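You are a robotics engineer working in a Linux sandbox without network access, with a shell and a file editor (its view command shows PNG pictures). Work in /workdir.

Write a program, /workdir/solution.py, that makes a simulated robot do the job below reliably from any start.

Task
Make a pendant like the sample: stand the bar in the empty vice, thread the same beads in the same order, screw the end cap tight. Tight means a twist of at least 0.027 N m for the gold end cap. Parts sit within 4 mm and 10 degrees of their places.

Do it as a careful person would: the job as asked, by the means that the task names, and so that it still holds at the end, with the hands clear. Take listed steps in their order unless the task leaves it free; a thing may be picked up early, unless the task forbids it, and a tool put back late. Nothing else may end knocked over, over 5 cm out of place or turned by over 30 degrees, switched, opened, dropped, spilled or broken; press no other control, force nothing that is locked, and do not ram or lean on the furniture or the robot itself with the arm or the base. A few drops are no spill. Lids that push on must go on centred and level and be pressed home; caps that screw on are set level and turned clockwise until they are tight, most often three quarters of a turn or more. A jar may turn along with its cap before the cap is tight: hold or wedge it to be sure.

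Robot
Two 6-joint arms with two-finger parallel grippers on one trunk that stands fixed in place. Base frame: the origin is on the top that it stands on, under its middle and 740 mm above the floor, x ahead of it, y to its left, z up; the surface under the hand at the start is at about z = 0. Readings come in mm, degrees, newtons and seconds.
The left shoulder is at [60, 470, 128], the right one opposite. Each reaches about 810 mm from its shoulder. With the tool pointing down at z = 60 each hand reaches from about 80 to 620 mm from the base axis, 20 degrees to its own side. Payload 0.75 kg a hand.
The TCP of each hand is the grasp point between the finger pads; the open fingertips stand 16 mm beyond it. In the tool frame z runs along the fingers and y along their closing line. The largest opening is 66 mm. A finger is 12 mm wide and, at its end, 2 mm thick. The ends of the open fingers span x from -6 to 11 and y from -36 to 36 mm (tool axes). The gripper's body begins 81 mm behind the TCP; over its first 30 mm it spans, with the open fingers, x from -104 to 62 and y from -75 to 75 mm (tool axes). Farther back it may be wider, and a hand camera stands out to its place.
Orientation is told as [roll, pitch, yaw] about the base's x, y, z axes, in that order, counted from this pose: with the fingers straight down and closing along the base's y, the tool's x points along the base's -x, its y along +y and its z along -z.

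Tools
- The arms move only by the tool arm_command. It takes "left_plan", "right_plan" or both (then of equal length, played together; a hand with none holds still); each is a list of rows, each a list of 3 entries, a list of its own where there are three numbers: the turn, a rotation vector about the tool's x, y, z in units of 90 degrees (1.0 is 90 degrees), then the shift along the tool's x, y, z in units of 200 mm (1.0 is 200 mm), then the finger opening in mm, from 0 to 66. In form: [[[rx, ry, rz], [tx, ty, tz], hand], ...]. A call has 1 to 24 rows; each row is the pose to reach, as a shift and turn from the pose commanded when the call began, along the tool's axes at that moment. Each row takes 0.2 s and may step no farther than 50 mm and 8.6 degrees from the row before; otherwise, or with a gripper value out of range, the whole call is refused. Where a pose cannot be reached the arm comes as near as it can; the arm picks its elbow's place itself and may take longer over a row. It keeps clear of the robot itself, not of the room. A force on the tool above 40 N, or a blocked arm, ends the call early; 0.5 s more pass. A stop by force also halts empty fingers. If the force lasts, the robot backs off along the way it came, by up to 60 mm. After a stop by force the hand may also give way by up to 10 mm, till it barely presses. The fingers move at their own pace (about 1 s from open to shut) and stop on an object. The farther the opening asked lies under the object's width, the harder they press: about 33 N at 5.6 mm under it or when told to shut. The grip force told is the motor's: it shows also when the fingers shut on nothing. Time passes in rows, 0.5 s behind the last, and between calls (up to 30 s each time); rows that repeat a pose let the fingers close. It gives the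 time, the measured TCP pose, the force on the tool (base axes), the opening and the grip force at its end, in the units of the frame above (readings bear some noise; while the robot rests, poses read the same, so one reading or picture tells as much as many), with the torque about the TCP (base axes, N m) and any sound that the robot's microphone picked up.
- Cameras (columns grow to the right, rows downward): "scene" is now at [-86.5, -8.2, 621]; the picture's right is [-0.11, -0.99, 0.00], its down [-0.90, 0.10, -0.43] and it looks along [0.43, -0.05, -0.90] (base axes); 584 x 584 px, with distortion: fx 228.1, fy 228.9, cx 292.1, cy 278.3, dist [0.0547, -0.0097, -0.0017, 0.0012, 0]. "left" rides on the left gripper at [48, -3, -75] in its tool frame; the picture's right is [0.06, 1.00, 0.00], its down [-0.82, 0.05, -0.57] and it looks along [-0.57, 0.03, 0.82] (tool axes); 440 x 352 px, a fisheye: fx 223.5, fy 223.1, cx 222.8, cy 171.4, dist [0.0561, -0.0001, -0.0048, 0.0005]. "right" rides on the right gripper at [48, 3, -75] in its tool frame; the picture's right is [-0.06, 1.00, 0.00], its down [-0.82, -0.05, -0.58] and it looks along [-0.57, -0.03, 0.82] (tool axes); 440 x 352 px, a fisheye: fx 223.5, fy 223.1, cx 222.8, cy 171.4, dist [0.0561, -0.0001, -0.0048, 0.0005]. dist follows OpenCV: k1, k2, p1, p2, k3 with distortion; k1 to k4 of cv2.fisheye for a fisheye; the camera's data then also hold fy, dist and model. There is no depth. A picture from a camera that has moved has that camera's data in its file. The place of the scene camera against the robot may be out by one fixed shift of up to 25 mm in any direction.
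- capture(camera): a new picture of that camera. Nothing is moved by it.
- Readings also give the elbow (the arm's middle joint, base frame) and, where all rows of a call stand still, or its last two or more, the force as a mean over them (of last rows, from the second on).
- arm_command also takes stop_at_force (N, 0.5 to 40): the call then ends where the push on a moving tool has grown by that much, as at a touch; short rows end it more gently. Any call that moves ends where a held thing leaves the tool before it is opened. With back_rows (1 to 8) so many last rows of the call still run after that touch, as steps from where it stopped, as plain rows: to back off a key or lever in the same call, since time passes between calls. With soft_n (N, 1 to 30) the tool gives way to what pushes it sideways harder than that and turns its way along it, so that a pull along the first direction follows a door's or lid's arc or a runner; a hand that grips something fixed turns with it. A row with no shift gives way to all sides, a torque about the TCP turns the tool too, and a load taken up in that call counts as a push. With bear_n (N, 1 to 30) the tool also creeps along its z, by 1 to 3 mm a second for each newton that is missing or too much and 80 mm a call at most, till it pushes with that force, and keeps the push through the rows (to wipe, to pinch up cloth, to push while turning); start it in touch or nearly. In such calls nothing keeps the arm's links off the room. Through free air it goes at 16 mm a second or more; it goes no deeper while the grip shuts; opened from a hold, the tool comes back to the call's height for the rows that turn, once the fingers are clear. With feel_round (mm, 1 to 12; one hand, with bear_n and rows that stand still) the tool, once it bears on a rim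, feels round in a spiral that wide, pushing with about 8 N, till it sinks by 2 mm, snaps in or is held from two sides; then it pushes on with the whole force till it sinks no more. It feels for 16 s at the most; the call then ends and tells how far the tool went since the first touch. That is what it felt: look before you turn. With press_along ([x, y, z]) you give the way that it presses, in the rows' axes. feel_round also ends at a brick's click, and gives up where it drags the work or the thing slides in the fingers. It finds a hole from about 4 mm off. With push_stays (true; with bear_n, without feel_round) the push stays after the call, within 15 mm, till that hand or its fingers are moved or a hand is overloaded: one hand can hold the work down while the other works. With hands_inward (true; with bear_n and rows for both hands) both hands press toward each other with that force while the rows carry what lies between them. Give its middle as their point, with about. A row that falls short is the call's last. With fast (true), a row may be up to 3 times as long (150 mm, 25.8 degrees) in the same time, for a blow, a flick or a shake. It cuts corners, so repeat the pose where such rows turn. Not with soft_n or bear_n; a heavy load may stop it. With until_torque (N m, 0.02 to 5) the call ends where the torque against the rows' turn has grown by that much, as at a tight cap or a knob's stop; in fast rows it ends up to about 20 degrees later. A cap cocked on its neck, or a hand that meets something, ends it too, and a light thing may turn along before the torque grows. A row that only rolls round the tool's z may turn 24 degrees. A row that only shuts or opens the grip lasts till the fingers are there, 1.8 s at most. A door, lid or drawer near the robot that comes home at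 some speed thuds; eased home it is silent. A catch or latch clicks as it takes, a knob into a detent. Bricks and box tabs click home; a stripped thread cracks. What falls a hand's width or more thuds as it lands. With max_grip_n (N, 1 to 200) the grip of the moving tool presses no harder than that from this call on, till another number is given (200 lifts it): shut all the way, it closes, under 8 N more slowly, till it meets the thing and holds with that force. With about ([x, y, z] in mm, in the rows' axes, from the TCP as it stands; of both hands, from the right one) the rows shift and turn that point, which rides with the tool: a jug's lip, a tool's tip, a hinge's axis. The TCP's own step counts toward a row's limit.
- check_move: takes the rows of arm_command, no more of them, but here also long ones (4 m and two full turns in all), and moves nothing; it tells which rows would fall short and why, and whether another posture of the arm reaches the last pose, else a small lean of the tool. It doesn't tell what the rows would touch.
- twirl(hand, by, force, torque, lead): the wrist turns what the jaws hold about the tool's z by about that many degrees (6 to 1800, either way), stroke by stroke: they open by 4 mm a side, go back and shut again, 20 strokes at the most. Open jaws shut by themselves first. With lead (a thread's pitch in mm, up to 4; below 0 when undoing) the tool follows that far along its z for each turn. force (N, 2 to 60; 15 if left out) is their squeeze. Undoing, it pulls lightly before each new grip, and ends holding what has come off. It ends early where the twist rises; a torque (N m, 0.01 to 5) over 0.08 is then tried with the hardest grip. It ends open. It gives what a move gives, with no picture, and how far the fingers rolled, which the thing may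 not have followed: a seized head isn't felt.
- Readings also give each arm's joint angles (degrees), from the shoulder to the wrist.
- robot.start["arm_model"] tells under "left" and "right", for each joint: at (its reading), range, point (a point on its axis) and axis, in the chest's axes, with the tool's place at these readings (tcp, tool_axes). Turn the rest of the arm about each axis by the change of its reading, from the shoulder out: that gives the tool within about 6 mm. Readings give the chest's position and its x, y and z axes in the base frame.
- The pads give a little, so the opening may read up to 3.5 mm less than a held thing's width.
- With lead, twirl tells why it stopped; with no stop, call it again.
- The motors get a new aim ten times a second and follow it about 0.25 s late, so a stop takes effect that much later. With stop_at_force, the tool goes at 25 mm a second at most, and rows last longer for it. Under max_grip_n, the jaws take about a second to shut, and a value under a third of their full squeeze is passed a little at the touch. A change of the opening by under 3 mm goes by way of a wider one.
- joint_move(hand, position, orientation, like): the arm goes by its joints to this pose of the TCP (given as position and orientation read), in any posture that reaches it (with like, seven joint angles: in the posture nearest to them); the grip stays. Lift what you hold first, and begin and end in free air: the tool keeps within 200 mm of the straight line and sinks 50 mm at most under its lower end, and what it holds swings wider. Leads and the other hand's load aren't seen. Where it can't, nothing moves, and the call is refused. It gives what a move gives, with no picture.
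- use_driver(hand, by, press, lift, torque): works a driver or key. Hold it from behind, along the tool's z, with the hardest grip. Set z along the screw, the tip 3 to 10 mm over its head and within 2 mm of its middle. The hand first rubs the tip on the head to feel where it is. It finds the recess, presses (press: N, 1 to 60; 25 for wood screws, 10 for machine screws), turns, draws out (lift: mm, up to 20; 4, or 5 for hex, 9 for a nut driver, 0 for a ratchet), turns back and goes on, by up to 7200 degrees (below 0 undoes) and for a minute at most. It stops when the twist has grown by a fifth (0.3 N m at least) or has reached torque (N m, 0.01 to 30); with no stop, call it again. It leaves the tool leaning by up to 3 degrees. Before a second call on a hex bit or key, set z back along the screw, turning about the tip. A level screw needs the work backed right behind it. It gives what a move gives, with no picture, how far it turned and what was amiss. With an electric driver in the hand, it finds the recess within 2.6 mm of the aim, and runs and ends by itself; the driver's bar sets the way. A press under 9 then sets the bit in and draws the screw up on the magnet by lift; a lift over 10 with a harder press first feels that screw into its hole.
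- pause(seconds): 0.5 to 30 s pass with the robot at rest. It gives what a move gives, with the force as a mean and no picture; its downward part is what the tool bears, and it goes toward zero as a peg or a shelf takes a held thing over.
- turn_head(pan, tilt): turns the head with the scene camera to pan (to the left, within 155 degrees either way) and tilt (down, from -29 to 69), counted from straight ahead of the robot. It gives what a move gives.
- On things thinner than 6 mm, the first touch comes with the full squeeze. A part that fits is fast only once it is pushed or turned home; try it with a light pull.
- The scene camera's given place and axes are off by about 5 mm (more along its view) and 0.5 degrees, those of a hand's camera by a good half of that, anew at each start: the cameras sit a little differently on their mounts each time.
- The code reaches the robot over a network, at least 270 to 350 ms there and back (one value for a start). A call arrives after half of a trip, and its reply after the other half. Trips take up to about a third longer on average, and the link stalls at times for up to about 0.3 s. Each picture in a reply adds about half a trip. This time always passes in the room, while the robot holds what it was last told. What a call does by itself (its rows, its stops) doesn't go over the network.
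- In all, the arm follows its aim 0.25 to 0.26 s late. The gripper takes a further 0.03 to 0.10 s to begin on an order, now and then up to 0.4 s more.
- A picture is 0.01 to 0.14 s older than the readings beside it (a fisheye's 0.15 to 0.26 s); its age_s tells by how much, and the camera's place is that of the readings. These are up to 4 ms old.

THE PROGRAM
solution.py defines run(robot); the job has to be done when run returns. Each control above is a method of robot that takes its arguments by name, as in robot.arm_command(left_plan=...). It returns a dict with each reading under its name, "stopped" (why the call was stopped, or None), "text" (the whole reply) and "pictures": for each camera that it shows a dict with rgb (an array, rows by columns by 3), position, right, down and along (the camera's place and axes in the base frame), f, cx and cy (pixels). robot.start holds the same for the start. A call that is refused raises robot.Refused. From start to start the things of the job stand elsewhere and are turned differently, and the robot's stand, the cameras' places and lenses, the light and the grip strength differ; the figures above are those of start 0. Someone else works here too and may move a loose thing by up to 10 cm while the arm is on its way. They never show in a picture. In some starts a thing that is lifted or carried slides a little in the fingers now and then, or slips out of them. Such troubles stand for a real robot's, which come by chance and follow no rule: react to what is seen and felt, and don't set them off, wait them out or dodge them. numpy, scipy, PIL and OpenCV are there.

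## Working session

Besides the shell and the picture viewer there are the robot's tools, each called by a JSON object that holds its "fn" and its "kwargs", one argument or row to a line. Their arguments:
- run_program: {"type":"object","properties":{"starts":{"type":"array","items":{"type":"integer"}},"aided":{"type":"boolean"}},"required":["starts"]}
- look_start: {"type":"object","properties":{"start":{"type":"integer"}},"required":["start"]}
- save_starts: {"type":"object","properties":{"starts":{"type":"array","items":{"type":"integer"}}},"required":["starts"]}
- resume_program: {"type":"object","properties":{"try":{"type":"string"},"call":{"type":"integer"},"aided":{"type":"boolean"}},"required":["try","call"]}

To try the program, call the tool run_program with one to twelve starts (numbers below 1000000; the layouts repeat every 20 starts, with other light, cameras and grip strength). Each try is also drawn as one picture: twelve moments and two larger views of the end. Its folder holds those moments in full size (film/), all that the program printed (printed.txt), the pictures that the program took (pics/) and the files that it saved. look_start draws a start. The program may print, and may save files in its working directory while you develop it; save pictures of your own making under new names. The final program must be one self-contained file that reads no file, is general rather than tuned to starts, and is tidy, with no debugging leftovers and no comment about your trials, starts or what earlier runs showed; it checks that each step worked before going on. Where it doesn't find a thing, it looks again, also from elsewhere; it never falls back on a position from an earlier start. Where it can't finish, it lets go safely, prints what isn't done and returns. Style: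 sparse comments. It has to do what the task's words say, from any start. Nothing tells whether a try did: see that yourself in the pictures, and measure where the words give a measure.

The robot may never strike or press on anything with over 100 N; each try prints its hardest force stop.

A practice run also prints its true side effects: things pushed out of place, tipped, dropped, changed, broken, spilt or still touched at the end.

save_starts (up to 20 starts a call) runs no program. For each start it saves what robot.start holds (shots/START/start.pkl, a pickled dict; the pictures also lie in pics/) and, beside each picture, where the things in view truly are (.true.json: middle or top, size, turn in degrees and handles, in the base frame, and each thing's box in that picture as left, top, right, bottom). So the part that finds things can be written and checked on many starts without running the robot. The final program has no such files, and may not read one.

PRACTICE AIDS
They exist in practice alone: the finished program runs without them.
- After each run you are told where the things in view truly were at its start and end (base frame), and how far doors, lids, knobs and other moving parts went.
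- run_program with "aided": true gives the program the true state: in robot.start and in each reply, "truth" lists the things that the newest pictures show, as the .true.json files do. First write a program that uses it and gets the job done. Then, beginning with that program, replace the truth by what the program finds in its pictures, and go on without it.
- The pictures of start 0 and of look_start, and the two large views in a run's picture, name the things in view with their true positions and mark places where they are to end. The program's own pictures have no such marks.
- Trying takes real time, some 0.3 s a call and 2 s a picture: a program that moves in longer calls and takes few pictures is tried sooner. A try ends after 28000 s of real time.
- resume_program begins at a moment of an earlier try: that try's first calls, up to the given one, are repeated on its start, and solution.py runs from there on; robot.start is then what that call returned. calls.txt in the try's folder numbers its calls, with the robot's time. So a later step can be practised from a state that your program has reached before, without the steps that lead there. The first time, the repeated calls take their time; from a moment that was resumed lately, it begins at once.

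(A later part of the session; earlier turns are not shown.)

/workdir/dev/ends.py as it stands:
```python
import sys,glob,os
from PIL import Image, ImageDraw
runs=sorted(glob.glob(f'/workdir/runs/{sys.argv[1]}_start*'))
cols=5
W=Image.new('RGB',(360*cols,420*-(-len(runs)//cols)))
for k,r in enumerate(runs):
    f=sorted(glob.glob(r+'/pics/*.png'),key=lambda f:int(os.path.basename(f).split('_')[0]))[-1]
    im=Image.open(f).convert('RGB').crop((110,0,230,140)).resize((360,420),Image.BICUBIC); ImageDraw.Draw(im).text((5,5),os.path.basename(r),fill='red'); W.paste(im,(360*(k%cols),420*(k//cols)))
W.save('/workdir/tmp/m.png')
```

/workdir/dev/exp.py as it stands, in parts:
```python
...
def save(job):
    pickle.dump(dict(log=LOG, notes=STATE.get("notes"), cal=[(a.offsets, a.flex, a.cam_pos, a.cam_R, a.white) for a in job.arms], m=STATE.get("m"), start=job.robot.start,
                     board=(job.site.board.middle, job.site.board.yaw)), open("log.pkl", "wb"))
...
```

View /workdir/tmp/m.png

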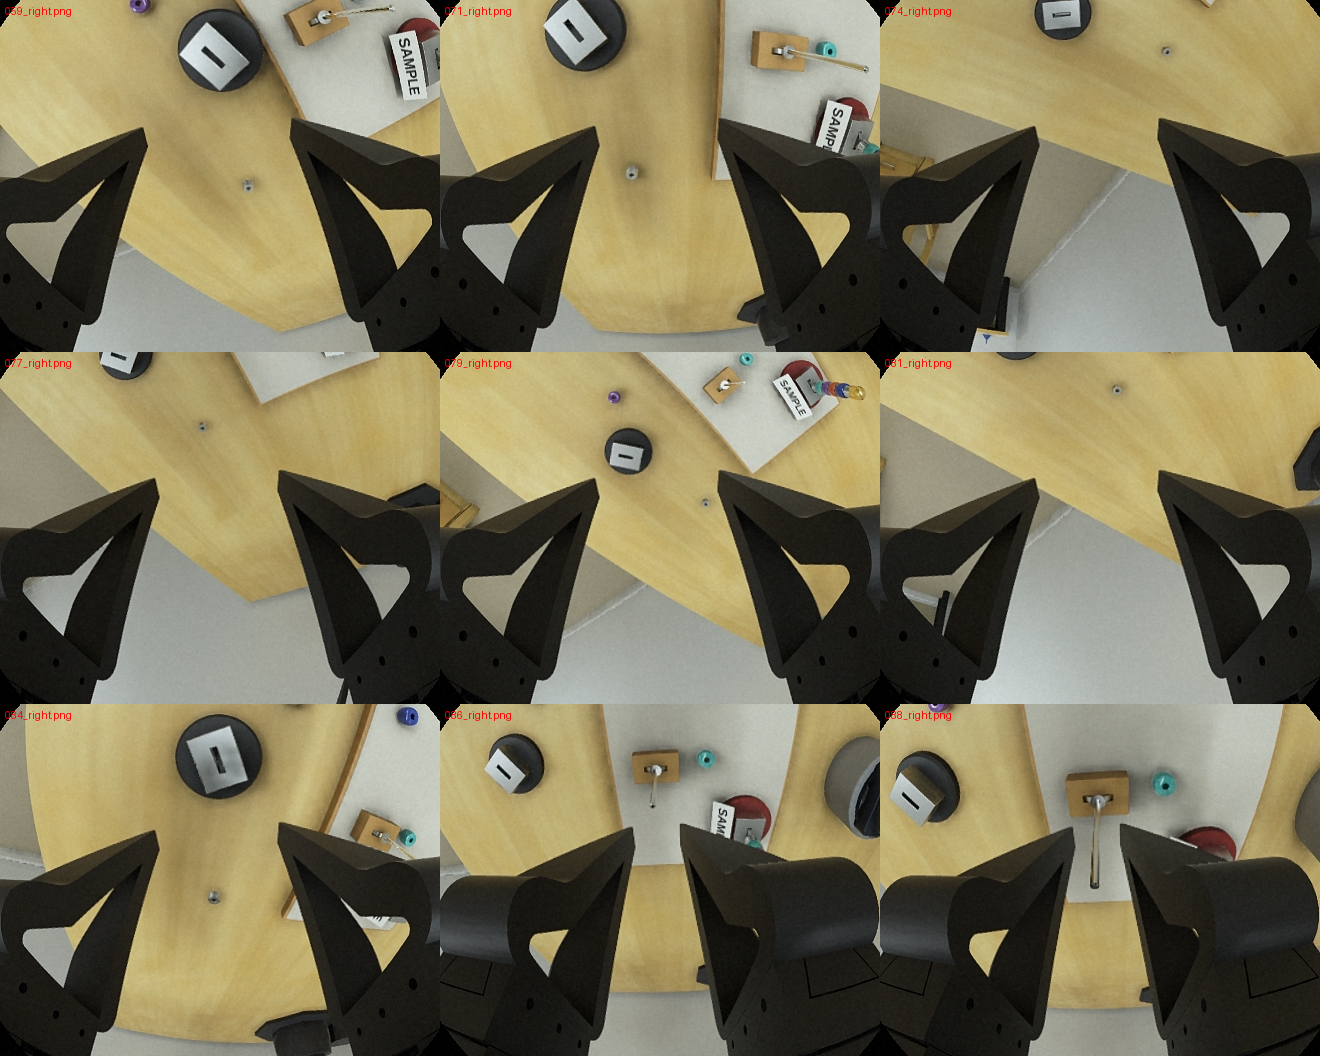

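{"fn": "run_program", "kwargs": {
  "starts": [52340,52341,52342,52343,52344,52345,52346,52347,52348,52349]
}}

```text
start 52340: the program ran to its end; ended at 1239 s after 764 calls; force stops 0; side effects: none; picture: runs/049_start52340/film.png
truly, at the start (base frame, mm): bead vice middle [162.0, -145.0, 24.0], turned -174.0 degrees; pendant bar middle [181.0, -83.0, 57.0], turned 0.0 degrees; silver spacer bead middle [353.0, 113.0, 4.0], turned -138.0 degrees; teal drum bead middle [129.0, 76.0, 6.0], turned 56.0 degrees; purple drum bead middle [208.0, 12.0, 18.0], turned 43.0 degrees; orange drum bead middle [60.0, 158.0, 6.0], turned -55.0 degrees; blue drum bead middle [427.0, 78.0, 6.0], turned 4.0 degrees; silver spacer bead middle [281.0, 2.0, 16.0], turned 152.0 degrees; gold end cap middle [150.0, 28.0, 18.0], turned 80.0 degrees; green drum bead middle [269.0, 106.0, 18.0], turned -90.0 degrees; sample pendant middle [260.0, -145.0, 64.0], turned -90.0 degrees; pink drum bead middle [221.0, 150.0, 18.0], turned -90.0 degrees; beading board middle [221.0, -10.0, 13.0], turned -90.0 degrees
truly, at the end (base frame, mm): bead vice middle [163.0, -145.0, 24.0], turned 176.0 degrees; teal drum bead middle [163.0, -146.0, 55.0], turned 123.0 degrees; purple drum bead middle [163.0, -146.0, 66.0], turned 36.0 degrees; orange drum bead middle [164.0, -145.0, 77.0], turned -49.0 degrees; blue drum bead middle [164.0, -145.0, 88.0], turned -42.0 degrees; silver spacer bead middle [164.0, -145.0, 98.0], turned 156.0 degrees; gold end cap middle [163.0, -145.0, 109.0], turned 70.0 degrees; sample pendant middle [260.0, -145.0, 64.0], turned -90.0 degrees; pink drum bead middle [221.0, 150.0, 18.0], turned -90.0 degrees; green drum bead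 middle [269.0, 106.0, 18.0], turned -90.0 degrees
The sample, from the vice up: silver, teal, purple, orange, blue, silver
Done: the cap took a twist of 0.081 N m.

start 52341: the program ran to its end; ended at 1119 s after 745 calls; force stops 0; side effects: none; picture: runs/049_start52341/film.png
truly, at the start (base frame, mm): bead vice middle [183.0, -182.0, 12.0], turned -89.0 degrees; pendant bar middle [269.0, 133.0, 57.0], turned 180.0 degrees; silver spacer bead middle [159.0, 44.0, 16.0], turned 0.0 degrees; teal drum bead middle [350.0, 42.0, 6.0], turned -32.0 degrees; purple drum bead middle [154.0, 1.0, 18.0], turned 143.0 degrees; orange drum bead middle [324.0, -22.0, 6.0], turned -175.0 degrees; blue drum bead middle [440.0, -97.0, 6.0], turned -151.0 degrees; gold end cap middle [302.0, -98.0, 18.0], turned 74.0 degrees; beading board middle [229.0, 60.0, 13.0], turned 90.0 degrees; pink drum bead middle [229.0, -100.0, 18.0], turned 90.0 degrees; green drum bead middle [181.0, -56.0, 18.0], turned 90.0 degrees; sample pendant middle [190.0, 195.0, 64.0], turned 90.0 degrees
truly, at the end (base frame, mm): bead vice middle [184.0, -181.0, 12.0], turned -96.0 degrees; silver spacer bead middle [183.0, -181.0, 86.0], turned -21.0 degrees; teal drum bead middle [183.0, -180.0, 43.0], turned -43.0 degrees; purple drum bead middle [183.0, -181.0, 54.0], turned 116.0 degrees; orange drum bead middle [183.0, -181.0, 65.0], turned -125.0 degrees; blue drum bead middle [183.0, -181.0, 76.0], turned -150.0 degrees; gold end cap middle [183.0, -181.0, 97.0], turned 65.0 degrees; sample pendant middle [190.0, 195.0, 64.0], turned 90.0 degrees; pink drum bead middle [229.0, -100.0, 18.0], turned 90.0 degrees; beading board middle [229.0, 60.0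, 13.0], turned 90.0 degrees; green drum bead middle [181.0, -56.0, 18.0], turned 90.0 degrees
The sample, from the vice up: silver, teal, purple, orange, blue, silver
Done: the cap took a twist of 0.106 N m.

start 52342: the program ran to its end; ended at 1247 s after 819 calls; force stops 0; side effects: none; picture: runs/049_start52342/film.png
truly, at the start (base frame, mm): bead vice middle [293.0, 11.0, 24.0], turned 74.0 degrees; pendant bar middle [275.0, 86.0, 57.0], turned -179.0 degrees; silver spacer bead middle [159.0, 5.0, 16.0], turned 11.0 degrees; teal drum bead middle [188.0, -43.0, 18.0], turned -61.0 degrees; purple drum bead middle [206.0, -217.0, 6.0], turned 113.0 degrees; orange drum bead middle [367.0, 168.0, 6.0], turned -39.0 degrees; blue drum bead middle [323.0, -81.0, 7.0], turned -85.0 degrees; silver spacer bead middle [303.0, 103.0, 16.0], turned -148.0 degrees; gold end cap middle [111.0, 86.0, 6.0], turned 97.0 degrees; beading board middle [236.0, 12.0, 13.0], turned 91.0 degrees; sample pendant middle [196.0, 147.0, 64.0], turned 91.0 degrees; pink drum bead middle [238.0, -148.0, 18.0], turned 91.0 degrees; green drum bead middle [189.0, -105.0, 18.0], turned 91.0 degrees
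truly, at the end (base frame, mm): bead vice middle [295.0, 11.0, 24.0], turned 63.0 degrees; pendant bar middle [296.0, 10.0, 66.0], turned -119.0 degrees; teal drum bead middle [296.0, 10.0, 55.0], turned -54.0 degrees; purple drum bead middle [296.0, 10.0, 66.0], turned -137.0 degrees; orange drum bead middle [296.0, 10.0, 77.0], turned -61.0 degrees; blue drum bead middle [297.0, 10.0, 88.0], turned -151.0 degrees; silver spacer bead middle [296.0, 10.0, 98.0], turned -63.0 degrees; gold end cap middle [297.0, 10.0, 109.0], turned 96.0 degrees; sample pendant middle [196.0, 146.0, 64.0], turned 91.0 degrees; pink drum bead middle [238.0, -148.0, 18.0], turned 91.0 degrees; green drum bead middle [190.0, -105.0, 18.0], turned 91.0 degrees
The sample, from the vice up: silver, teal, purple, orange, blue, silver
Done: the cap took a twist of 0.094 N m.

start 52343: the program ran to its end; ended at 1244 s after 786 calls; force stops 0; side effects: none; picture: runs/049_start52343/film.png
truly, at the start (base frame, mm): bead vice middle [174.0, 138.0, 24.0], turned 159.0 degrees; pendant bar middle [269.0, 183.0, 57.0], turned 180.0 degrees; silver spacer bead middle [189.0, 34.0, 16.0], turned -152.0 degrees; teal drum bead middle [199.0, -79.0, 18.0], turned -141.0 degrees; purple drum bead middle [293.0, 110.0, 18.0], turned 83.0 degrees; orange drum bead middle [272.0, -125.0, 6.0], turned -6.0 degrees; blue drum bead middle [439.0, -38.0, 6.0], turned 114.0 degrees; silver spacer bead middle [404.0, -9.0, 4.0], turned -177.0 degrees; gold end cap middle [261.0, 124.0, 18.0], turned 104.0 degrees; pink drum bead middle [229.0, -50.0, 18.0], turned 90.0 degrees; green drum bead middle [181.0, -6.0, 18.0], turned 90.0 degrees; beading board middle [229.0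, 110.0, 13.0], turned 90.0 degrees; sample pendant middle [190.0, 245.0, 64.0], turned 90.0 degrees
truly, at the end (base frame, mm): bead vice middle [176.0, 135.0, 24.0], turned 144.0 degrees; silver spacer bead middle [176.0, 135.0, 46.0], turned -161.0 degrees; teal drum bead middle [176.0, 135.0, 55.0], turned -145.0 degrees; purple drum bead middle [176.0, 135.0, 66.0], turned 52.0 degrees; orange drum bead middle [176.0, 135.0, 77.0], turned -13.0 degrees; blue drum bead middle [176.0, 135.0, 88.0], turned 155.0 degrees; silver spacer bead middle [175.0, 135.0, 98.0], turned -110.0 degrees; gold end cap middle [176.0, 135.0, 109.0], turned 76.0 degrees; sample pendant middle [190.0, 245.0, 64.0], turned 90.0 degrees; beading board middle [229.0, 110.0, 13.0], turned 90.0 degrees; pink drum bead middle [229.0, -50.0, 18.0], turned 90.0 degrees
The sample, from the vice up: silver, teal, purple, orange, blue, silver
Done: the cap took a twist of 0.112 N m.

start 52344: the program ran to its end; ended at 1352 s after 817 calls; force stops 0; side effects: none; picture: runs/049_start52344/film.png
truly, at the start (base frame, mm): bead vice middle [282.0, 103.0, 19.0], turned -77.0 degrees; pendant bar middle [219.0, 133.0, 57.0], turned 180.0 degrees; silver spacer bead middle [135.0, -145.0, 4.0], turned -103.0 degrees; teal drum bead middle [123.0, 49.0, 18.0], turned 173.0 degrees; purple drum bead middle [357.0, -168.0, 6.0], turned -141.0 degrees; orange drum bead middle [320.0, -156.0, 6.0], turned -54.0 degrees; blue drum bead middle [121.0, -9.0, 18.0], turned -78.0 degrees; silver spacer bead middle [51.0, -196.0, 4.0], turned 130.0 degrees; gold end cap middle [146.0, 248.0, 18.0], turned -16.0 degrees; pink drum bead middle [179.0, -100.0, 18.0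], turned 90.0 degrees; sample pendant middle [140.0, 195.0, 64.0], turned 90.0 degrees; beading board middle [179.0, 60.0, 13.0], turned 90.0 degrees; green drum bead middle [131.0, -56.0, 18.0], turned 90.0 degrees
truly, at the end (base frame, mm): bead vice middle [292.0, 103.0, 12.0], turned -92.0 degrees; silver spacer bead middle [291.0, 103.0, 86.0], turned -118.0 degrees; teal drum bead middle [291.0, 103.0, 43.0], turned 170.0 degrees; purple drum bead middle [291.0, 103.0, 54.0], turned -100.0 degrees; orange drum bead middle [291.0, 102.0, 65.0], turned -57.0 degrees; blue drum bead middle [291.0, 103.0, 76.0], turned -107.0 degrees; gold end cap middle [292.0, 103.0, 97.0], turned -6.0 degrees; sample pendant middle [140.0, 195.0, 64.0], turned 90.0 degrees; pink drum bead middle [179.0, -100.0, 18.0], turned 90.0 degrees; beading board middle [179.0, 60.0, 13.0], turned 90.0 degrees
The sample, from the vice up: silver, teal, purple, orange, blue, silver
Done: the cap took a twist of 0.063 N m.

start 52345: the program ran to its end; ended at 1271 s after 808 calls; force stops 0; side effects: none; picture: runs/049_start52345/film.png
truly, at the start (base frame, mm): bead vice middle [170.0, -50.0, 24.0], turned 1.0 degrees; pendant bar middle [219.0, 83.0, 57.0], turned 180.0 degrees; silver spacer bead middle [15.0, -138.0, 4.0], turned -62.0 degrees; teal drum bead middle [139.0, 270.0, 6.0], turned -138.0 degrees; purple drum bead middle [363.0, -63.0, 6.0], turned 116.0 degrees; orange drum bead middle [344.0, 119.0, 6.0], turned 45.0 degrees; blue drum bead middle [244.0, 174.0, 18.0], turned 115.0 degrees; silver spacer bead middle [295.0, 17.0, 4.0], turned 38.0 degrees; gold end cap middle [169.0, -120.0, 18.0], turned 110.0 degrees; beading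 board middle [179.0, 10.0, 13.0], turned 90.0 degrees; sample pendant middle [140.0, 145.0, 64.0], turned 90.0 degrees; pink drum bead middle [179.0, -150.0, 18.0], turned 90.0 degrees; green drum bead middle [131.0, -106.0, 18.0], turned 90.0 degrees
truly, at the end (base frame, mm): bead vice middle [170.0, -50.0, 24.0], turned -12.0 degrees; pendant bar middle [170.0, -50.0, 66.0], turned 166.0 degrees; silver spacer bead middle [171.0, -50.0, 98.0], turned -144.0 degrees; teal drum bead middle [171.0, -50.0, 55.0], turned -156.0 degrees; purple drum bead middle [170.0, -50.0, 66.0], turned 118.0 degrees; orange drum bead middle [170.0, -51.0, 77.0], turned -1.0 degrees; blue drum bead middle [171.0, -50.0, 88.0], turned 55.0 degrees; silver spacer bead middle [170.0, -51.0, 46.0], turned 25.0 degrees; gold end cap middle [170.0, -50.0, 109.0], turned -145.0 degrees; pink drum bead middle [179.0, -150.0, 18.0], turned 90.0 degrees; sample pendant middle [140.0, 145.0, 64.0], turned 90.0 degrees; green drum bead middle [131.0, -106.0, 18.0], turned 90.0 degrees
The sample, from the vice up: silver, teal, purple, orange, blue, silver
Done: the cap took a twist of 0.078 N m.

start 52346: the program ran to its end; ended at 1129 s after 733 calls; force stops 0; side effects: none; picture: runs/049_start52346/film.png
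truly, at the start (base frame, mm): bead vice middle [102.0, -219.0, 12.0], turned 165.0 degrees; pendant bar middle [269.0, 33.0, 57.0], turned 180.0 degrees; silver spacer bead middle [274.0, -150.0, 16.0], turned 77.0 degrees; teal drum bead middle [426.0, -69.0, 6.0], turned -13.0 degrees; purple drum bead middle [291.0, -45.0, 18.0], turned 88.0 degrees; orange drum bead middle [107.0, -157.0, 6.0], turned 147.0 degrees; blue drum bead middle [221.0, 187.0, 6.0], turned 18.0 degrees; silver spacer bead middle [85.0, -108.0, 4.0], turned -85.0 degrees; gold end cap middle [307.0, -97.0, 18.0], turned 73.0 degrees; beading board middle [229.0, -40.0, 13.0], turned 90.0 degrees; sample pendant middle [190.0, 95.0, 64.0], turned 90.0 degrees; green drum bead middle [181.0, -156.0, 18.0], turned 90.0 degrees; pink drum bead middle [229.0, -200.0, 18.0], turned 90.0 degrees
truly, at the end (base frame, mm): bead vice middle [103.0, -219.0, 12.0], turned 158.0 degrees; silver spacer bead middle [104.0, -216.0, 86.0], turned 87.0 degrees; teal drum bead middle [104.0, -218.0, 43.0], turned 8.0 degrees; purple drum bead middle [104.0, -218.0, 54.0], turned 93.0 degrees; orange drum bead middle [104.0, -217.0, 65.0], turned 171.0 degrees; blue drum bead middle [104.0, -217.0, 76.0], turned 10.0 degrees; silver spacer bead middle [103.0, -218.0, 34.0], turned -106.0 degrees; gold end cap middle [104.0, -216.0, 97.0], turned 81.0 degrees; pink drum bead middle [229.0, -200.0, 18.0], turned 90.0 degrees; green drum bead middle [181.0, -156.0, 18.0], turned 90.0 degrees; sample pendant middle [190.0, 95.0, 64.0], turned 90.0 degrees; beading board middle [229.0, -40.0, 13.0], turned 90.0 degrees
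The sample, from the vice up: silver, teal, purple, orange, blue, silver
Done: the cap took a twist of 0.085 N m.

start 52347: the program ran to its end; ended at 1172 s after 740 calls; force stops 0; side effects: none; picture: runs/049_start52347/film.png
truly, at the start (base frame, mm): bead vice middle [279.0, 274.0, 18.0], turned 68.0 degrees; pendant bar middle [256.0, 131.0, 57.0], turned -180.0 degrees; silver spacer bead middle [282.0, -173.0, 4.0], turned 133.0 degrees; teal drum bead middle [359.0, 146.0, 6.0], turned -115.0 degrees; purple drum bead middle [235.0, 163.0, 18.0], turned 22.0 degrees; orange drum bead middle [439.0, -82.0, 6.0], turned 111.0 degrees; blue drum bead middle [65.0, -71.0, 6.0], turned 37.0 degrees; silver spacer bead middle [326.0, 8.0, 4.0], turned 140.0 degrees; gold end cap middle [285.0, -91.0, 18.0], turned -70.0 degrees; pink drum bead middle [218.0, -102.0, 18.0], turned 90.0 degrees; green drum bead middle [170.0, -58.0, 18.0], turned 90.0 degrees; beading board middle [217.0, 58.0, 13.0], turned 90.0 degrees; sample pendant middle [177.0, 193.0, 64.0], turned 90.0 degrees
truly, at the end (base frame, mm): bead vice middle [279.0, 284.0, 12.0], turned 56.0 degrees; pendant bar middle [280.0, 283.0, 54.0], turned -124.0 degrees; teal drum bead middle [280.0, 283.0, 43.0], turned -117.0 degrees; purple drum bead middle [280.0, 283.0, 54.0], turned 22.0 degrees; orange drum bead middle [281.0, 283.0, 65.0], turned 156.0 degrees; blue drum bead middle [281.0, 282.0, 76.0], turned 63.0 degrees; silver spacer bead middle [281.0, 282.0, 86.0], turned 95.0 degrees; gold end cap middle [282.0, 282.0, 97.0], turned -38.0 degrees; sample pendant middle [177.0, 193.0, 64.0], turned 90.0 degrees; pink drum bead middle [218.0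, -102.0, 18.0], turned 90.0 degrees; green drum bead middle [170.0, -58.0, 18.0], turned 90.0 degrees; beading board middle [217.0, 58.0, 13.0], turned 90.0 degrees
The sample, from the vice up: silver, teal, purple, orange, blue, silver
Done: the cap took a twist of 0.064 N m.

start 52348: the program ran to its end; ended at 1236 s after 787 calls; force stops 0; side effects: none; picture: runs/049_start52348/film.png
truly, at the start (base frame, mm): bead vice middle [215.0, -40.0, 24.0], turned 124.0 degrees; pendant bar middle [219.0, 33.0, 57.0], turned 180.0 degrees; silver spacer bead middle [297.0, -230.0, 4.0], turned 172.0 degrees; teal drum bead middle [207.0, 204.0, 6.0], turned 20.0 degrees; purple drum bead middle [301.0, -139.0, 6.0], turned 25.0 degrees; orange drum bead middle [294.0, -191.0, 6.0], turned -133.0 degrees; blue drum bead middle [46.0, -209.0, 6.0], turned 120.0 degrees; silver spacer bead middle [232.0, 81.0, 16.0], turned -39.0 degrees; gold end cap middle [367.0, 95.0, 6.0], turned 170.0 degrees; beading board middle [179.0, -40.0, 13.0], turned 90.0 degrees; sample pendant middle [140.0, 95.0, 64.0], turned 90.0 degrees; green drum bead middle [131.0, -156.0, 18.0], turned 90.0 degrees; pink drum bead middle [179.0, -200.0, 18.0], turned 90.0 degrees
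truly, at the end (base frame, mm): bead vice middle [212.0, -41.0, 24.0], turned 113.0 degrees; silver spacer bead middle [212.0, -41.0, 98.0], turned 115.0 degrees; teal drum bead middle [212.0, -41.0, 55.0], turned 31.0 degrees; purple drum bead middle [212.0, -41.0, 66.0], turned 31.0 degrees; orange drum bead middle [212.0, -41.0, 77.0], turned -124.0 degrees; blue drum bead middle [212.0, -41.0, 88.0], turned 53.0 degrees; gold end cap middle [212.0, -41.0, 109.0], turned 131.0 degrees; pink drum bead middle [179.0, -200.0, 18.0], turned 90.0 degrees; green drum bead middle [131.0, -156.0, 18.0], turned 90.0 degrees; sample pendant middle [140.0, 95.0, 64.0], turned 90.0 degrees
The sample, from the vice up: silver, teal, purple, orange, blue, silver
Done: the cap took a twist of 0.069 N m.

start 52349: the program ran to its end; ended at 1266 s after 780 calls; force stops 0; side effects: none; picture: runs/049_start52349/film.png
truly, at the start (base frame, mm): bead vice middle [147.0, -136.0, 12.0], turned 137.0 degrees; pendant bar middle [219.0, 183.0, 57.0], turned 180.0 degrees; silver spacer bead middle [297.0, 31.0, 4.0], turned 20.0 degrees; teal drum bead middle [119.0, 146.0, 18.0], turned 158.0 degrees; purple drum bead middle [333.0, 120.0, 6.0], turned -136.0 degrees; orange drum bead middle [250.0, 175.0, 18.0], turned -63.0 degrees; blue drum bead middle [222.0, -30.0, 18.0], turned -85.0 degrees; silver spacer bead middle [290.0, 210.0, 4.0], turned -142.0 degrees; gold end cap middle [187.0, 70.0, 18.0], turned -139.0 degrees; pink drum bead middle [179.0, -50.0, 18.0], turned 90.0 degrees; beading board middle [179.0, 110.0, 13.0], turned 90.0 degrees; green drum bead middle [131.0, -6.0, 18.0], turned 90.0 degrees; sample pendant middle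 [140.0, 245.0, 64.0], turned 90.0 degrees
truly, at the end (base frame, mm): bead vice middle [147.0, -133.0, 12.0], turned 131.0 degrees; silver spacer bead middle [147.0, -134.0, 34.0], turned 31.0 degrees; teal drum bead middle [147.0, -132.0, 43.0], turned 177.0 degrees; purple drum bead middle [147.0, -133.0, 54.0], turned -156.0 degrees; orange drum bead middle [148.0, -132.0, 65.0], turned -126.0 degrees; blue drum bead middle [148.0, -132.0, 76.0], turned -99.0 degrees; silver spacer bead middle [148.0, -132.0, 86.0], turned 145.0 degrees; gold end cap middle [149.0, -132.0, 97.0], turned -147.0 degrees; sample pendant middle [140.0, 245.0, 64.0], turned 90.0 degrees; beading board middle [179.0, 110.0, 13.0], turned 90.0 degrees; pink drum bead middle [179.0, -50.0, 18.0], turned 90.0 degrees
The sample, from the vice up: silver, teal, purple, orange, blue, silver
Done: the cap took a twist of 0.054 N m.
```

```bash
cd /workdir; grep -il "crack" runs/*/out.txt runs/*/printed.txt | head
```

```text
(no output)
```

{"fn": "run_program", "kwargs": {
  "starts": [52350,52351,52352,52353,52354,52355,52356,52357,52358,52359]
}}

```text
start 52350: the program ran to its end; ended at 1472 s after 914 calls; force stops 0; side effects: none; picture: runs/050_start52350/film.png
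truly, at the start (base frame, mm): bead vice middle [376.0, 142.0, 12.0], turned 43.0 degrees; pendant bar middle [269.0, 133.0, 57.0], turned 180.0 degrees; silver spacer bead middle [387.0, 79.0, 4.0], turned 177.0 degrees; teal drum bead middle [162.0, -201.0, 6.0], turned -72.0 degrees; purple drum bead middle [187.0, 43.0, 18.0], turned -33.0 degrees; orange drum bead middle [84.0, -5.0, 6.0], turned 170.0 degrees; blue drum bead middle [324.0, -63.0, 6.0], turned -152.0 degrees; silver spacer bead middle [48.0, -131.0, 4.0], turned 162.0 degrees; gold end cap middle [197.0, -106.0, 18.0], turned -103.0 degrees; pink drum bead middle [229.0, -100.0, 18.0], turned 90.0 degrees; sample pendant middle [190.0, 195.0, 64.0], turned 90.0 degrees; green drum bead middle [181.0, -56.0, 18.0], turned 90.0 degrees; beading board middle [229.0, 60.0, 13.0], turned 90.0 degrees
truly, at the end (base frame, mm): bead vice middle [377.0, 142.0, 12.0], turned 35.0 degrees; teal drum bead middle [377.0, 142.0, 43.0], turned -72.0 degrees; purple drum bead middle [377.0, 141.0, 54.0], turned -23.0 degrees; orange drum bead middle [377.0, 141.0, 65.0], turned 146.0 degrees; blue drum bead middle [377.0, 141.0, 76.0], turned -95.0 degrees; silver spacer bead middle [377.0, 141.0, 86.0], turned -169.0 degrees; gold end cap middle [377.0, 141.0, 97.0], turned -93.0 degrees; sample pendant middle [190.0, 195.0, 64.0], turned 90.0 degrees; pink drum bead middle [229.0, -100.0, 18.0], turned 90.0 degrees; beading board middle [229.0, 60.0, 13.0], turned 90.0 degrees; green drum bead middle [181.0, -56.0, 18.0], turned 90.0 degrees
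The sample, from the vice up: silver, teal, purple, orange, blue, silver
Done: the cap took a twist of 0.038 N m.

start 52351: the program ran to its end; ended at 1118 s after 675 calls; force stops 0; side effects: none; picture: runs/050_start52351/film.png
truly, at the start (base frame, mm): bead vice middle [290.0, -22.0, 18.0], turned -77.0 degrees; pendant bar middle [220.0, -10.0, 57.0], turned 179.0 degrees; silver spacer bead middle [334.0, 96.0, 4.0], turned 37.0 degrees; teal drum bead middle [180.0, -13.0, 18.0], turned -130.0 degrees; purple drum bead middle [313.0, -84.0, 6.0], turned -62.0 degrees; orange drum bead middle [40.0, -296.0, 6.0], turned 61.0 degrees; blue drum bead middle [231.0, -102.0, 18.0], turned 8.0 degrees; silver spacer bead middle [302.0, -234.0, 4.0], turned 97.0 degrees; gold end cap middle [146.0, -86.0, 18.0], turned -80.0 degrees; pink drum bead middle [178.0, -243.0, 18.0], turned 89.0 degrees; beading board middle [180.0, -83.0, 13.0], turned 89.0 degrees; sample pendant middle [142.0, 52.0, 64.0], turned 89.0 degrees; green drum bead middle [130.0, -199.0, 18.0], turned 89.0 degrees
truly, at the end (base frame, mm): bead vice middle [306.0, -29.0, 12.0], turned -87.0 degrees; pendant bar middle [306.0, -29.0, 54.0], turned 91.0 degrees; silver spacer bead middle [306.0, -29.0, 34.0], turned 128.0 degrees; teal drum bead middle [306.0, -29.0, 43.0], turned -74.0 degrees; purple drum bead middle [306.0, -29.0, 54.0], turned 16.0 degrees; orange drum bead middle [306.0, -29.0, 65.0], turned 8.0 degrees; blue drum bead middle [306.0, -29.0, 76.0], turned -40.0 degrees; silver spacer bead middle [306.0, -29.0, 86.0], turned 41.0 degrees; gold end cap middle [306.0, -29.0, 97.0], turned -107.0 degrees; pink drum bead middle [178.0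, -243.0, 18.0], turned 89.0 degrees; green drum bead middle [130.0, -199.0, 18.0], turned 89.0 degrees; beading board middle [180.0, -83.0, 13.0], turned 89.0 degrees; sample pendant middle [142.0, 52.0, 64.0], turned 89.0 degrees
The sample, from the vice up: silver, teal, purple, orange, blue, silver
Done: the cap took a twist of 0.050 N m.

start 52352: the program ran to its end; ended at 1122 s after 697 calls; force stops 0; side effects: none; picture: runs/050_start52352/film.png
truly, at the start (base frame, mm): bead vice middle [188.0, -17.0, 24.0], turned 137.0 degrees; pendant bar middle [269.0, 33.0, 57.0], turned 180.0 degrees; silver spacer bead middle [282.0, -305.0, 4.0], turned 19.0 degrees; teal drum bead middle [112.0, -241.0, 6.0], turned -76.0 degrees; purple drum bead middle [248.0, -105.0, 18.0], turned 10.0 degrees; orange drum bead middle [165.0, -125.0, 18.0], turned -170.0 degrees; blue drum bead middle [331.0, 19.0, 6.0], turned 54.0 degrees; silver spacer bead middle [166.0, -272.0, 4.0], turned -124.0 degrees; gold end cap middle [331.0, 217.0, 6.0], turned 95.0 degrees; sample pendant middle [190.0, 95.0, 64.0], turned 90.0 degrees; pink drum bead middle [229.0, -200.0, 18.0], turned 90.0 degrees; green drum bead middle [181.0, -156.0, 18.0], turned 90.0 degrees; beading board middle [229.0, -40.0, 13.0], turned 90.0 degrees
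truly, at the end (base frame, mm): bead vice middle [188.0, -19.0, 24.0], turned 128.0 degrees; silver spacer bead middle [187.0, -21.0, 98.0], turned 111.0 degrees; teal drum bead middle [187.0, -20.0, 55.0], turned -98.0 degrees; purple drum bead middle [188.0, -20.0, 66.0], turned 9.0 degrees; orange drum bead middle [188.0, -21.0, 77.0], turned 147.0 degrees; blue drum bead middle [188.0, -21.0, 88.0], turned -48.0 degrees; silver spacer bead middle [188.0, -20.0, 46.0], turned -123.0 degrees; gold end cap middle [187.0, -21.0, 109.0], turned 55.0 degrees; pink drum bead middle [229.0, -200.0, 18.0], turned 90.0 degrees; green drum bead middle [181.0, -156.0, 18.0], turned 90.0 degrees; sample pendant middle [190.0, 95.0, 64.0], turned 90.0 degrees
The sample, from the vice up: silver, teal, purple, orange, blue, silver
Done: the cap took a twist of 0.062 N m.

start 52353: the program ran to its end; ended at 1264 s after 866 calls; force stops 0; side effects: none; picture: runs/050_start52353/film.png
truly, at the start (base frame, mm): bead vice middle [165.0, -72.0, 18.0], turned -71.0 degrees; pendant bar middle [231.0, -133.0, 57.0], turned 0.0 degrees; silver spacer bead middle [226.0, -110.0, 16.0], turned -97.0 degrees; teal drum bead middle [470.0, 72.0, 6.0], turned 161.0 degrees; purple drum bead middle [156.0, 97.0, 6.0], turned 100.0 degrees; orange drum bead middle [194.0, -197.0, 18.0], turned 96.0 degrees; blue drum bead middle [419.0, 3.0, 6.0], turned -48.0 degrees; silver spacer bead middle [338.0, -15.0, 16.0], turned -179.0 degrees; gold end cap middle [306.0, -112.0, 18.0], turned 155.0 degrees; green drum bead middle [319.0, 56.0, 18.0], turned -90.0 degrees; pink drum bead middle [271.0, 100.0, 18.0], turned -90.0 degrees; sample pendant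 middle [310.0, -195.0, 64.0], turned -90.0 degrees; beading board middle [271.0, -60.0, 13.0], turned -90.0 degrees
truly, at the end (base frame, mm): bead vice middle [156.0, -72.0, 12.0], turned -78.0 degrees; pendant bar middle [156.0, -72.0, 54.0], turned -79.0 degrees; silver spacer bead middle [157.0, -72.0, 86.0], turned -123.0 degrees; teal drum bead middle [156.0, -72.0, 43.0], turned -138.0 degrees; purple drum bead middle [156.0, -72.0, 54.0], turned 87.0 degrees; orange drum bead middle [156.0, -72.0, 65.0], turned 100.0 degrees; blue drum bead middle [157.0, -72.0, 76.0], turned -146.0 degrees; silver spacer bead middle [156.0, -72.0, 34.0], turned -176.0 degrees; gold end cap middle [157.0, -72.0, 97.0], turned 164.0 degrees; sample pendant middle [310.0, -195.0, 64.0], turned -90.0 degrees; pink drum bead middle [271.0, 100.0, 18.0], turned -90.0 degrees; beading board middle [271.0, -60.0, 13.0], turned -90.0 degrees; green drum bead middle [319.0, 56.0, 18.0], turned -90.0 degrees
The sample, from the vice up: silver, teal, purple, orange, blue, silver
Done: the cap took a twist of 0.089 N m.

start 52354: the program ran to its end; ended at 1339 s after 873 calls; force stops 0; side effects: none; picture: runs/050_start52354/film.png
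truly, at the start (base frame, mm): bead vice middle [303.0, -177.0, 12.0], turned -61.0 degrees; pendant bar middle [219.0, -17.0, 57.0], turned 180.0 degrees; teal drum bead middle [59.0, -123.0, 6.0], turned -80.0 degrees; purple drum bead middle [232.0, -208.0, 18.0], turned 101.0 degrees; orange drum bead middle [408.0, -145.0, 6.0], turned -172.0 degrees; blue drum bead middle [300.0, -98.0, 6.0], turned -97.0 degrees; silver spacer bead middle [278.0, -308.0, 4.0], turned -163.0 degrees; gold end cap middle [267.0, -235.0, 6.0], turned -115.0 degrees; pink drum bead middle [179.0, -250.0, 18.0], turned 90.0 degrees; green drum bead middle [131.0, -206.0, 18.0], turned 90.0 degrees
truly, at the end (base frame, mm): bead vice middle [304.0, -177.0, 12.0], turned -70.0 degrees; pendant bar middle [304.0, -177.0, 54.0], turned 108.0 degrees; silver spacer bead middle [304.0, -177.0, 34.0], turned -35.0 degrees; teal drum bead middle [304.0, -177.0, 43.0], turned -125.0 degrees; purple drum bead middle [304.0, -176.0, 54.0], turned 73.0 degrees; orange drum bead middle [305.0, -177.0, 65.0], turned 176.0 degrees; blue drum bead middle [304.0, -177.0, 76.0], turned -138.0 degrees; gold end cap middle [304.0, -177.0, 97.0], turned -40.0 degrees; pink drum bead middle [179.0, -250.0, 18.0], turned 90.0 degrees; green drum bead middle [131.0, -206.0, 18.0], turned 90.0 degrees; beading board middle [179.0, -90.0, 13.0], turned 90.0 degrees; sample pendant middle [140.0, 45.0, 64.0], turned 90.0 degrees
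The sample, from the vice up: silver, teal, purple, orange, blue, silver
Done: the cap took a twist of 0.059 N m.

start 52355: the program ran to its end; ended at 1145 s after 697 calls; force stops 0; side effects: none; picture: runs/050_start52355/film.png
truly, at the start (base frame, mm): bead vice middle [309.0, 72.0, 24.0], turned 136.0 degrees; pendant bar middle [240.0, -43.0, 57.0], turned 1.0 degrees; silver spacer bead middle [148.0, 30.0, 4.0], turned -20.0 degrees; teal drum bead middle [309.0, 196.0, 18.0], turned 137.0 degrees; purple drum bead middle [171.0, 112.0, 6.0], turned -125.0 degrees; orange drum bead middle [262.0, -83.0, 18.0], turned -68.0 degrees; blue drum bead middle [240.0, -155.0, 18.0], turned 39.0 degrees; silver spacer bead middle [162.0, 233.0, 4.0], turned 83.0 degrees; gold end cap middle [152.0, -62.0, 6.0], turned -150.0 degrees; sample pendant middle [320.0, -103.0, 64.0], turned -89.0 degrees; green drum bead middle [324.0, 148.0, 18.0], turned -89.0 degrees; pink drum bead middle [275.0, 191.0, 18.0], turned -89.0 degrees; beading board middle [278.0, 31.0, 13.0], turned -89.0 degrees
truly, at the end (base frame, mm): bead vice middle [309.0, 71.0, 24.0], turned 125.0 degrees; pendant bar middle [309.0, 70.0, 66.0], turned -57.0 degrees; teal drum bead middle [309.0, 70.0, 55.0], turned 86.0 degrees; purple drum bead middle [309.0, 70.0, 66.0], turned 172.0 degrees; orange drum bead middle [309.0, 70.0, 77.0], turned -103.0 degrees; blue drum bead middle [309.0, 70.0, 88.0], turned 40.0 degrees; silver spacer bead middle [309.0, 70.0, 98.0], turned 121.0 degrees; gold end cap middle [309.0, 70.0, 109.0], turned -148.0 degrees; pink drum bead middle [275.0, 191.0, 18.0], turned -89.0 degrees; green drum bead middle [324.0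, 148.0, 18.0], turned -89.0 degrees; sample pendant middle [320.0, -103.0, 64.0], turned -89.0 degrees
The sample, from the vice up: silver, teal, purple, orange, blue, silver
Done: the cap took a twist of 0.107 N m.

start 52356: the program ran to its end; ended at 1251 s after 736 calls; force stops 0; side effects: none; picture: runs/050_start52356/film.png
truly, at the start (base frame, mm): bead vice middle [97.0, -336.0, 18.0], turned -109.0 degrees; pendant bar middle [198.0, -43.0, 57.0], turned -180.0 degrees; silver spacer bead middle [361.0, -97.0, 4.0], turned -64.0 degrees; teal drum bead middle [324.0, -209.0, 6.0], turned -154.0 degrees; purple drum bead middle [381.0, -244.0, 6.0], turned 133.0 degrees; orange drum bead middle [303.0, -142.0, 6.0], turned 144.0 degrees; blue drum bead middle [13.0, -150.0, 6.0], turned -106.0 degrees; silver spacer bead middle [286.0, 117.0, 4.0], turned -63.0 degrees; gold end cap middle [223.0, 158.0, 6.0], turned -9.0 degrees; sample pendant middle [118.0, 19.0, 64.0], turned 90.0 degrees; beading board middle [158.0, -116.0, 13.0], turned 90.0 degrees; green drum bead middle [111.0, -232.0, 18.0], turned 90.0 degrees; pink drum bead middle [159.0, -276.0, 18.0], turned 90.0 degrees
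truly, at the end (base frame, mm): bead vice middle [137.0, -341.0, 12.0], turned -122.0 degrees; silver spacer bead middle [137.0, -341.0, 86.0], turned -66.0 degrees; teal drum bead middle [137.0, -341.0, 43.0], turned -156.0 degrees; purple drum bead middle [137.0, -341.0, 54.0], turned 149.0 degrees; orange drum bead middle [137.0, -341.0, 65.0], turned 127.0 degrees; blue drum bead middle [137.0, -341.0, 76.0], turned 157.0 degrees; gold end cap middle [138.0, -341.0, 97.0], turned -25.0 degrees; pink drum bead middle [159.0, -276.0, 18.0], turned 90.0 degrees; green drum bead middle [111.0, -232.0, 18.0], turned 90.0 degrees; beading board middle [158.0, -116.0, 13.0], turned 90.0 degrees
The sample, from the vice up: silver, teal, purple, orange, blue, silver
Done: the cap took a twist of 0.090 N m.

start 52357: the program ran to its end; ended at 1211 s after 745 calls; force stops 0; side effects: none; picture: runs/050_start52357/film.png
truly, at the start (base frame, mm): bead vice middle [236.0, 197.0, 12.0], turned -129.0 degrees; pendant bar middle [249.0, 44.0, 57.0], turned -179.0 degrees; silver spacer bead middle [349.0, -144.0, 4.0], turned 89.0 degrees; teal drum bead middle [344.0, -85.0, 6.0], turned -114.0 degrees; purple drum bead middle [154.0, 26.0, 18.0], turned 42.0 degrees; orange drum bead middle [393.0, 56.0, 6.0], turned 92.0 degrees; blue drum bead middle [473.0, 56.0, 6.0], turned -127.0 degrees; silver spacer bead middle [224.0, 109.0, 16.0], turned -92.0 degrees; gold end cap middle [143.0, -178.0, 18.0], turned -51.0 degrees; sample pendant middle [169.0, 104.0, 64.0], turned 91.0 degrees; beading board middle [210.0, -30.0, 13.0], turned 91.0 degrees; pink drum bead middle [213.0, -190.0, 18.0], turned 91.0 degrees; green drum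 bead middle [164.0, -147.0, 18.0], turned 91.0 degrees
truly, at the end (base frame, mm): bead vice middle [236.0, 197.0, 12.0], turned -140.0 degrees; teal drum bead middle [236.0, 198.0, 43.0], turned -96.0 degrees; purple drum bead middle [236.0, 198.0, 54.0], turned 39.0 degrees; orange drum bead middle [236.0, 198.0, 65.0], turned 62.0 degrees; blue drum bead middle [236.0, 198.0, 76.0], turned -156.0 degrees; silver spacer bead middle [236.0, 198.0, 86.0], turned -176.0 degrees; gold end cap middle [236.0, 197.0, 97.0], turned -86.0 degrees; pink drum bead middle [213.0, -190.0, 18.0], turned 91.0 degrees; green drum bead middle [164.0, -147.0, 18.0], turned 91.0 degrees; sample pendant middle [169.0, 104.0, 64.0], turned 91.0 degrees
The sample, from the vice up: silver, teal, purple, orange, blue, silver
Done: the cap took a twist of 0.092 N m.

start 52358: the program ran to its end; ended at 1208 s after 763 calls; force stops 0; side effects: none; picture: runs/050_start52358/film.png
truly, at the start (base frame, mm): bead vice middle [124.0, 182.0, 24.0], turned 85.0 degrees; pendant bar middle [191.0, 200.0, 57.0], turned 179.0 degrees; silver spacer bead middle [166.0, 258.0, 16.0], turned -145.0 degrees; teal drum bead middle [313.0, 172.0, 6.0], turned -124.0 degrees; purple drum bead middle [269.0, 89.0, 6.0], turned 152.0 degrees; orange drum bead middle [343.0, 84.0, 6.0], turned -137.0 degrees; blue drum bead middle [185.0, -151.0, 6.0], turned 140.0 degrees; gold end cap middle [361.0, 319.0, 6.0], turned -158.0 degrees; sample pendant middle [114.0, 264.0, 64.0], turned 89.0 degrees; beading board middle [149.0, 128.0, 13.0], turned 89.0 degrees; folded purple t-shirt middle [204.0, -823.0, 31.0], turned 91.0 degrees
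truly, at the end (base frame, mm): bead vice middle [124.0, 181.0, 24.0], turned 75.0 degrees; pendant bar middle [124.0, 181.0, 66.0], turned -106.0 degrees; silver spacer bead middle [123.0, 181.0, 98.0], turned 71.0 degrees; teal drum bead middle [124.0, 181.0, 55.0], turned 149.0 degrees; purple drum bead middle [123.0, 181.0, 66.0], turned 76.0 degrees; orange drum bead middle [123.0, 181.0, 77.0], turned 153.0 degrees; blue drum bead middle [123.0, 181.0, 88.0], turned 71.0 degrees; silver spacer bead middle [124.0, 181.0, 46.0], turned -43.0 degrees; gold end cap middle [123.0, 181.0, 109.0], turned 100.0 degrees; sample pendant middle [114.0, 264.0, 64.0], turned 89.0 degrees; beading board middle [149.0, 128.0, 13.0], turned 89.0 degrees
The sample, from the vice up: silver, teal, purple, orange, blue, silver
Done: the cap took a twist of 0.083 N m.

start 52359: the program ran to its end; ended at 1299 s after 877 calls; force stops 0; side effects: none; picture: runs/050_start52359/film.png
truly, at the start (base frame, mm): bead vice middle [281.0, 72.0, 24.0], turned 6.0 degrees; pendant bar middle [269.0, 133.0, 57.0], turned 180.0 degrees; silver spacer bead middle [228.0, 96.0, 16.0], turned 66.0 degrees; teal drum bead middle [264.0, 302.0, 6.0], turned 8.0 degrees; purple drum bead middle [208.0, -129.0, 18.0], turned -109.0 degrees; orange drum bead middle [246.0, -172.0, 6.0], turned 14.0 degrees; blue drum bead middle [380.0, 78.0, 6.0], turned 139.0 degrees; silver spacer bead middle [350.0, -19.0, 4.0], turned -1.0 degrees; gold end cap middle [307.0, 175.0, 18.0], turned -77.0 degrees; pink drum bead middle [229.0, -100.0, 18.0], turned 90.0 degrees; green drum bead middle [181.0, -56.0, 18.0], turned 90.0 degrees; beading board middle [229.0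, 60.0, 13.0], turned 90.0 degrees; sample pendant middle [190.0, 195.0, 64.0], turned 90.0 degrees
truly, at the end (base frame, mm): bead vice middle [281.0, 70.0, 24.0], turned -11.0 degrees; silver spacer bead middle [281.0, 71.0, 98.0], turned 150.0 degrees; teal drum bead middle [281.0, 71.0, 55.0], turned -26.0 degrees; purple drum bead middle [281.0, 71.0, 66.0], turned -69.0 degrees; orange drum bead middle [281.0, 70.0, 77.0], turned 28.0 degrees; blue drum bead middle [281.0, 71.0, 88.0], turned 103.0 degrees; gold end cap middle [281.0, 71.0, 109.0], turned -112.0 degrees; sample pendant middle [190.0, 195.0, 64.0], turned 90.0 degrees; pink drum bead middle [229.0, -100.0, 18.0], turned 90.0 degrees; beading board middle [229.0, 60.0, 13.0], turned 90.0 degrees; green drum bead middle [181.0, -56.0, 18.0], turned 90.0 degrees
The sample, from the vice up: silver, teal, purple, orange, blue, silver
Done: the cap took a twist of 0.076 N m.
```

```bash
cd /workdir; python dev/ends.py 049; cp tmp/m.png tmp/m1.png; python dev/ends.py 050; python - <<'E'
from PIL import Image
a=Image.open('/workdir/tmp/m1.png');b=Image.open('/workdir/tmp/m.png')
W=Image.new('RGB',(a.width,a.height*2));W.paste(a,(0,0));W.paste(b,(0,a.height));W.resize((1500,1400)).save('/workdir/tmp/m2.png')
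E
cat runs/04[7-9]*/printed.txt runs/050*/printed.txt | grep -v "^The sample, from the vice up: silver, teal, purple, orange, blue, silver$" | sort | awk '{print $1,$2,$3,$4,$5,$6,$7,$8}' | (head -3; echo ...; tail -3); cmp solution.py tmp/solution_v3.py && cmp solution.py runs/050_start52359/solution.py && echo same; grep -n "#" solution.py | grep -v "^[0-9]*:# ---" | cut -c1-170; grep -n -i "start[0-9]\|debug\|trial\|TODO\|truth" solution.py
```

```text
Done: the cap took a twist of 0.038
Done: the cap took a twist of 0.042
Done: the cap took a twist of 0.046
...
same
215:# Edges of a finger's end in the tool frame, y counted from the pad.
249:    # kinematics
304:    # readings
353:    # moves
491:# Radius and height of each kind of small part.
494:# Hue and least saturation of each colour; what is paler is silver.
497:# Hue and saturation on a bead's side, where light from the table falls.
728:# For the right hand: place, yaw and lean. The left hand takes their mirror images.
735:# Votes for a part; a view that shows it plainly gives 25.
1057:# The bar from its foot up: half the tab's width, the depth in a slot, the collar's top, the rod's tip.
1363:# How far above its foot the pads pinch the bar.
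1365:# The tab goes in by one corner first: how far along the slot, at what tilt, and the places tried across it.
1368:# Where the rod's tip is in the tool frame for the pictures that find it.
1370:# How far the tip reaches into the rim of a hole that it misses.
1372:# The twist that counts as tight (N m), the length of the cap's thread, and the steps in which its end is sought.
1591:    # getting about
1625:    # the sample
1643:    # the vice
1717:    # the bar
1863:    # small parts
2088:    # the cap
2203:    # the whole job
```

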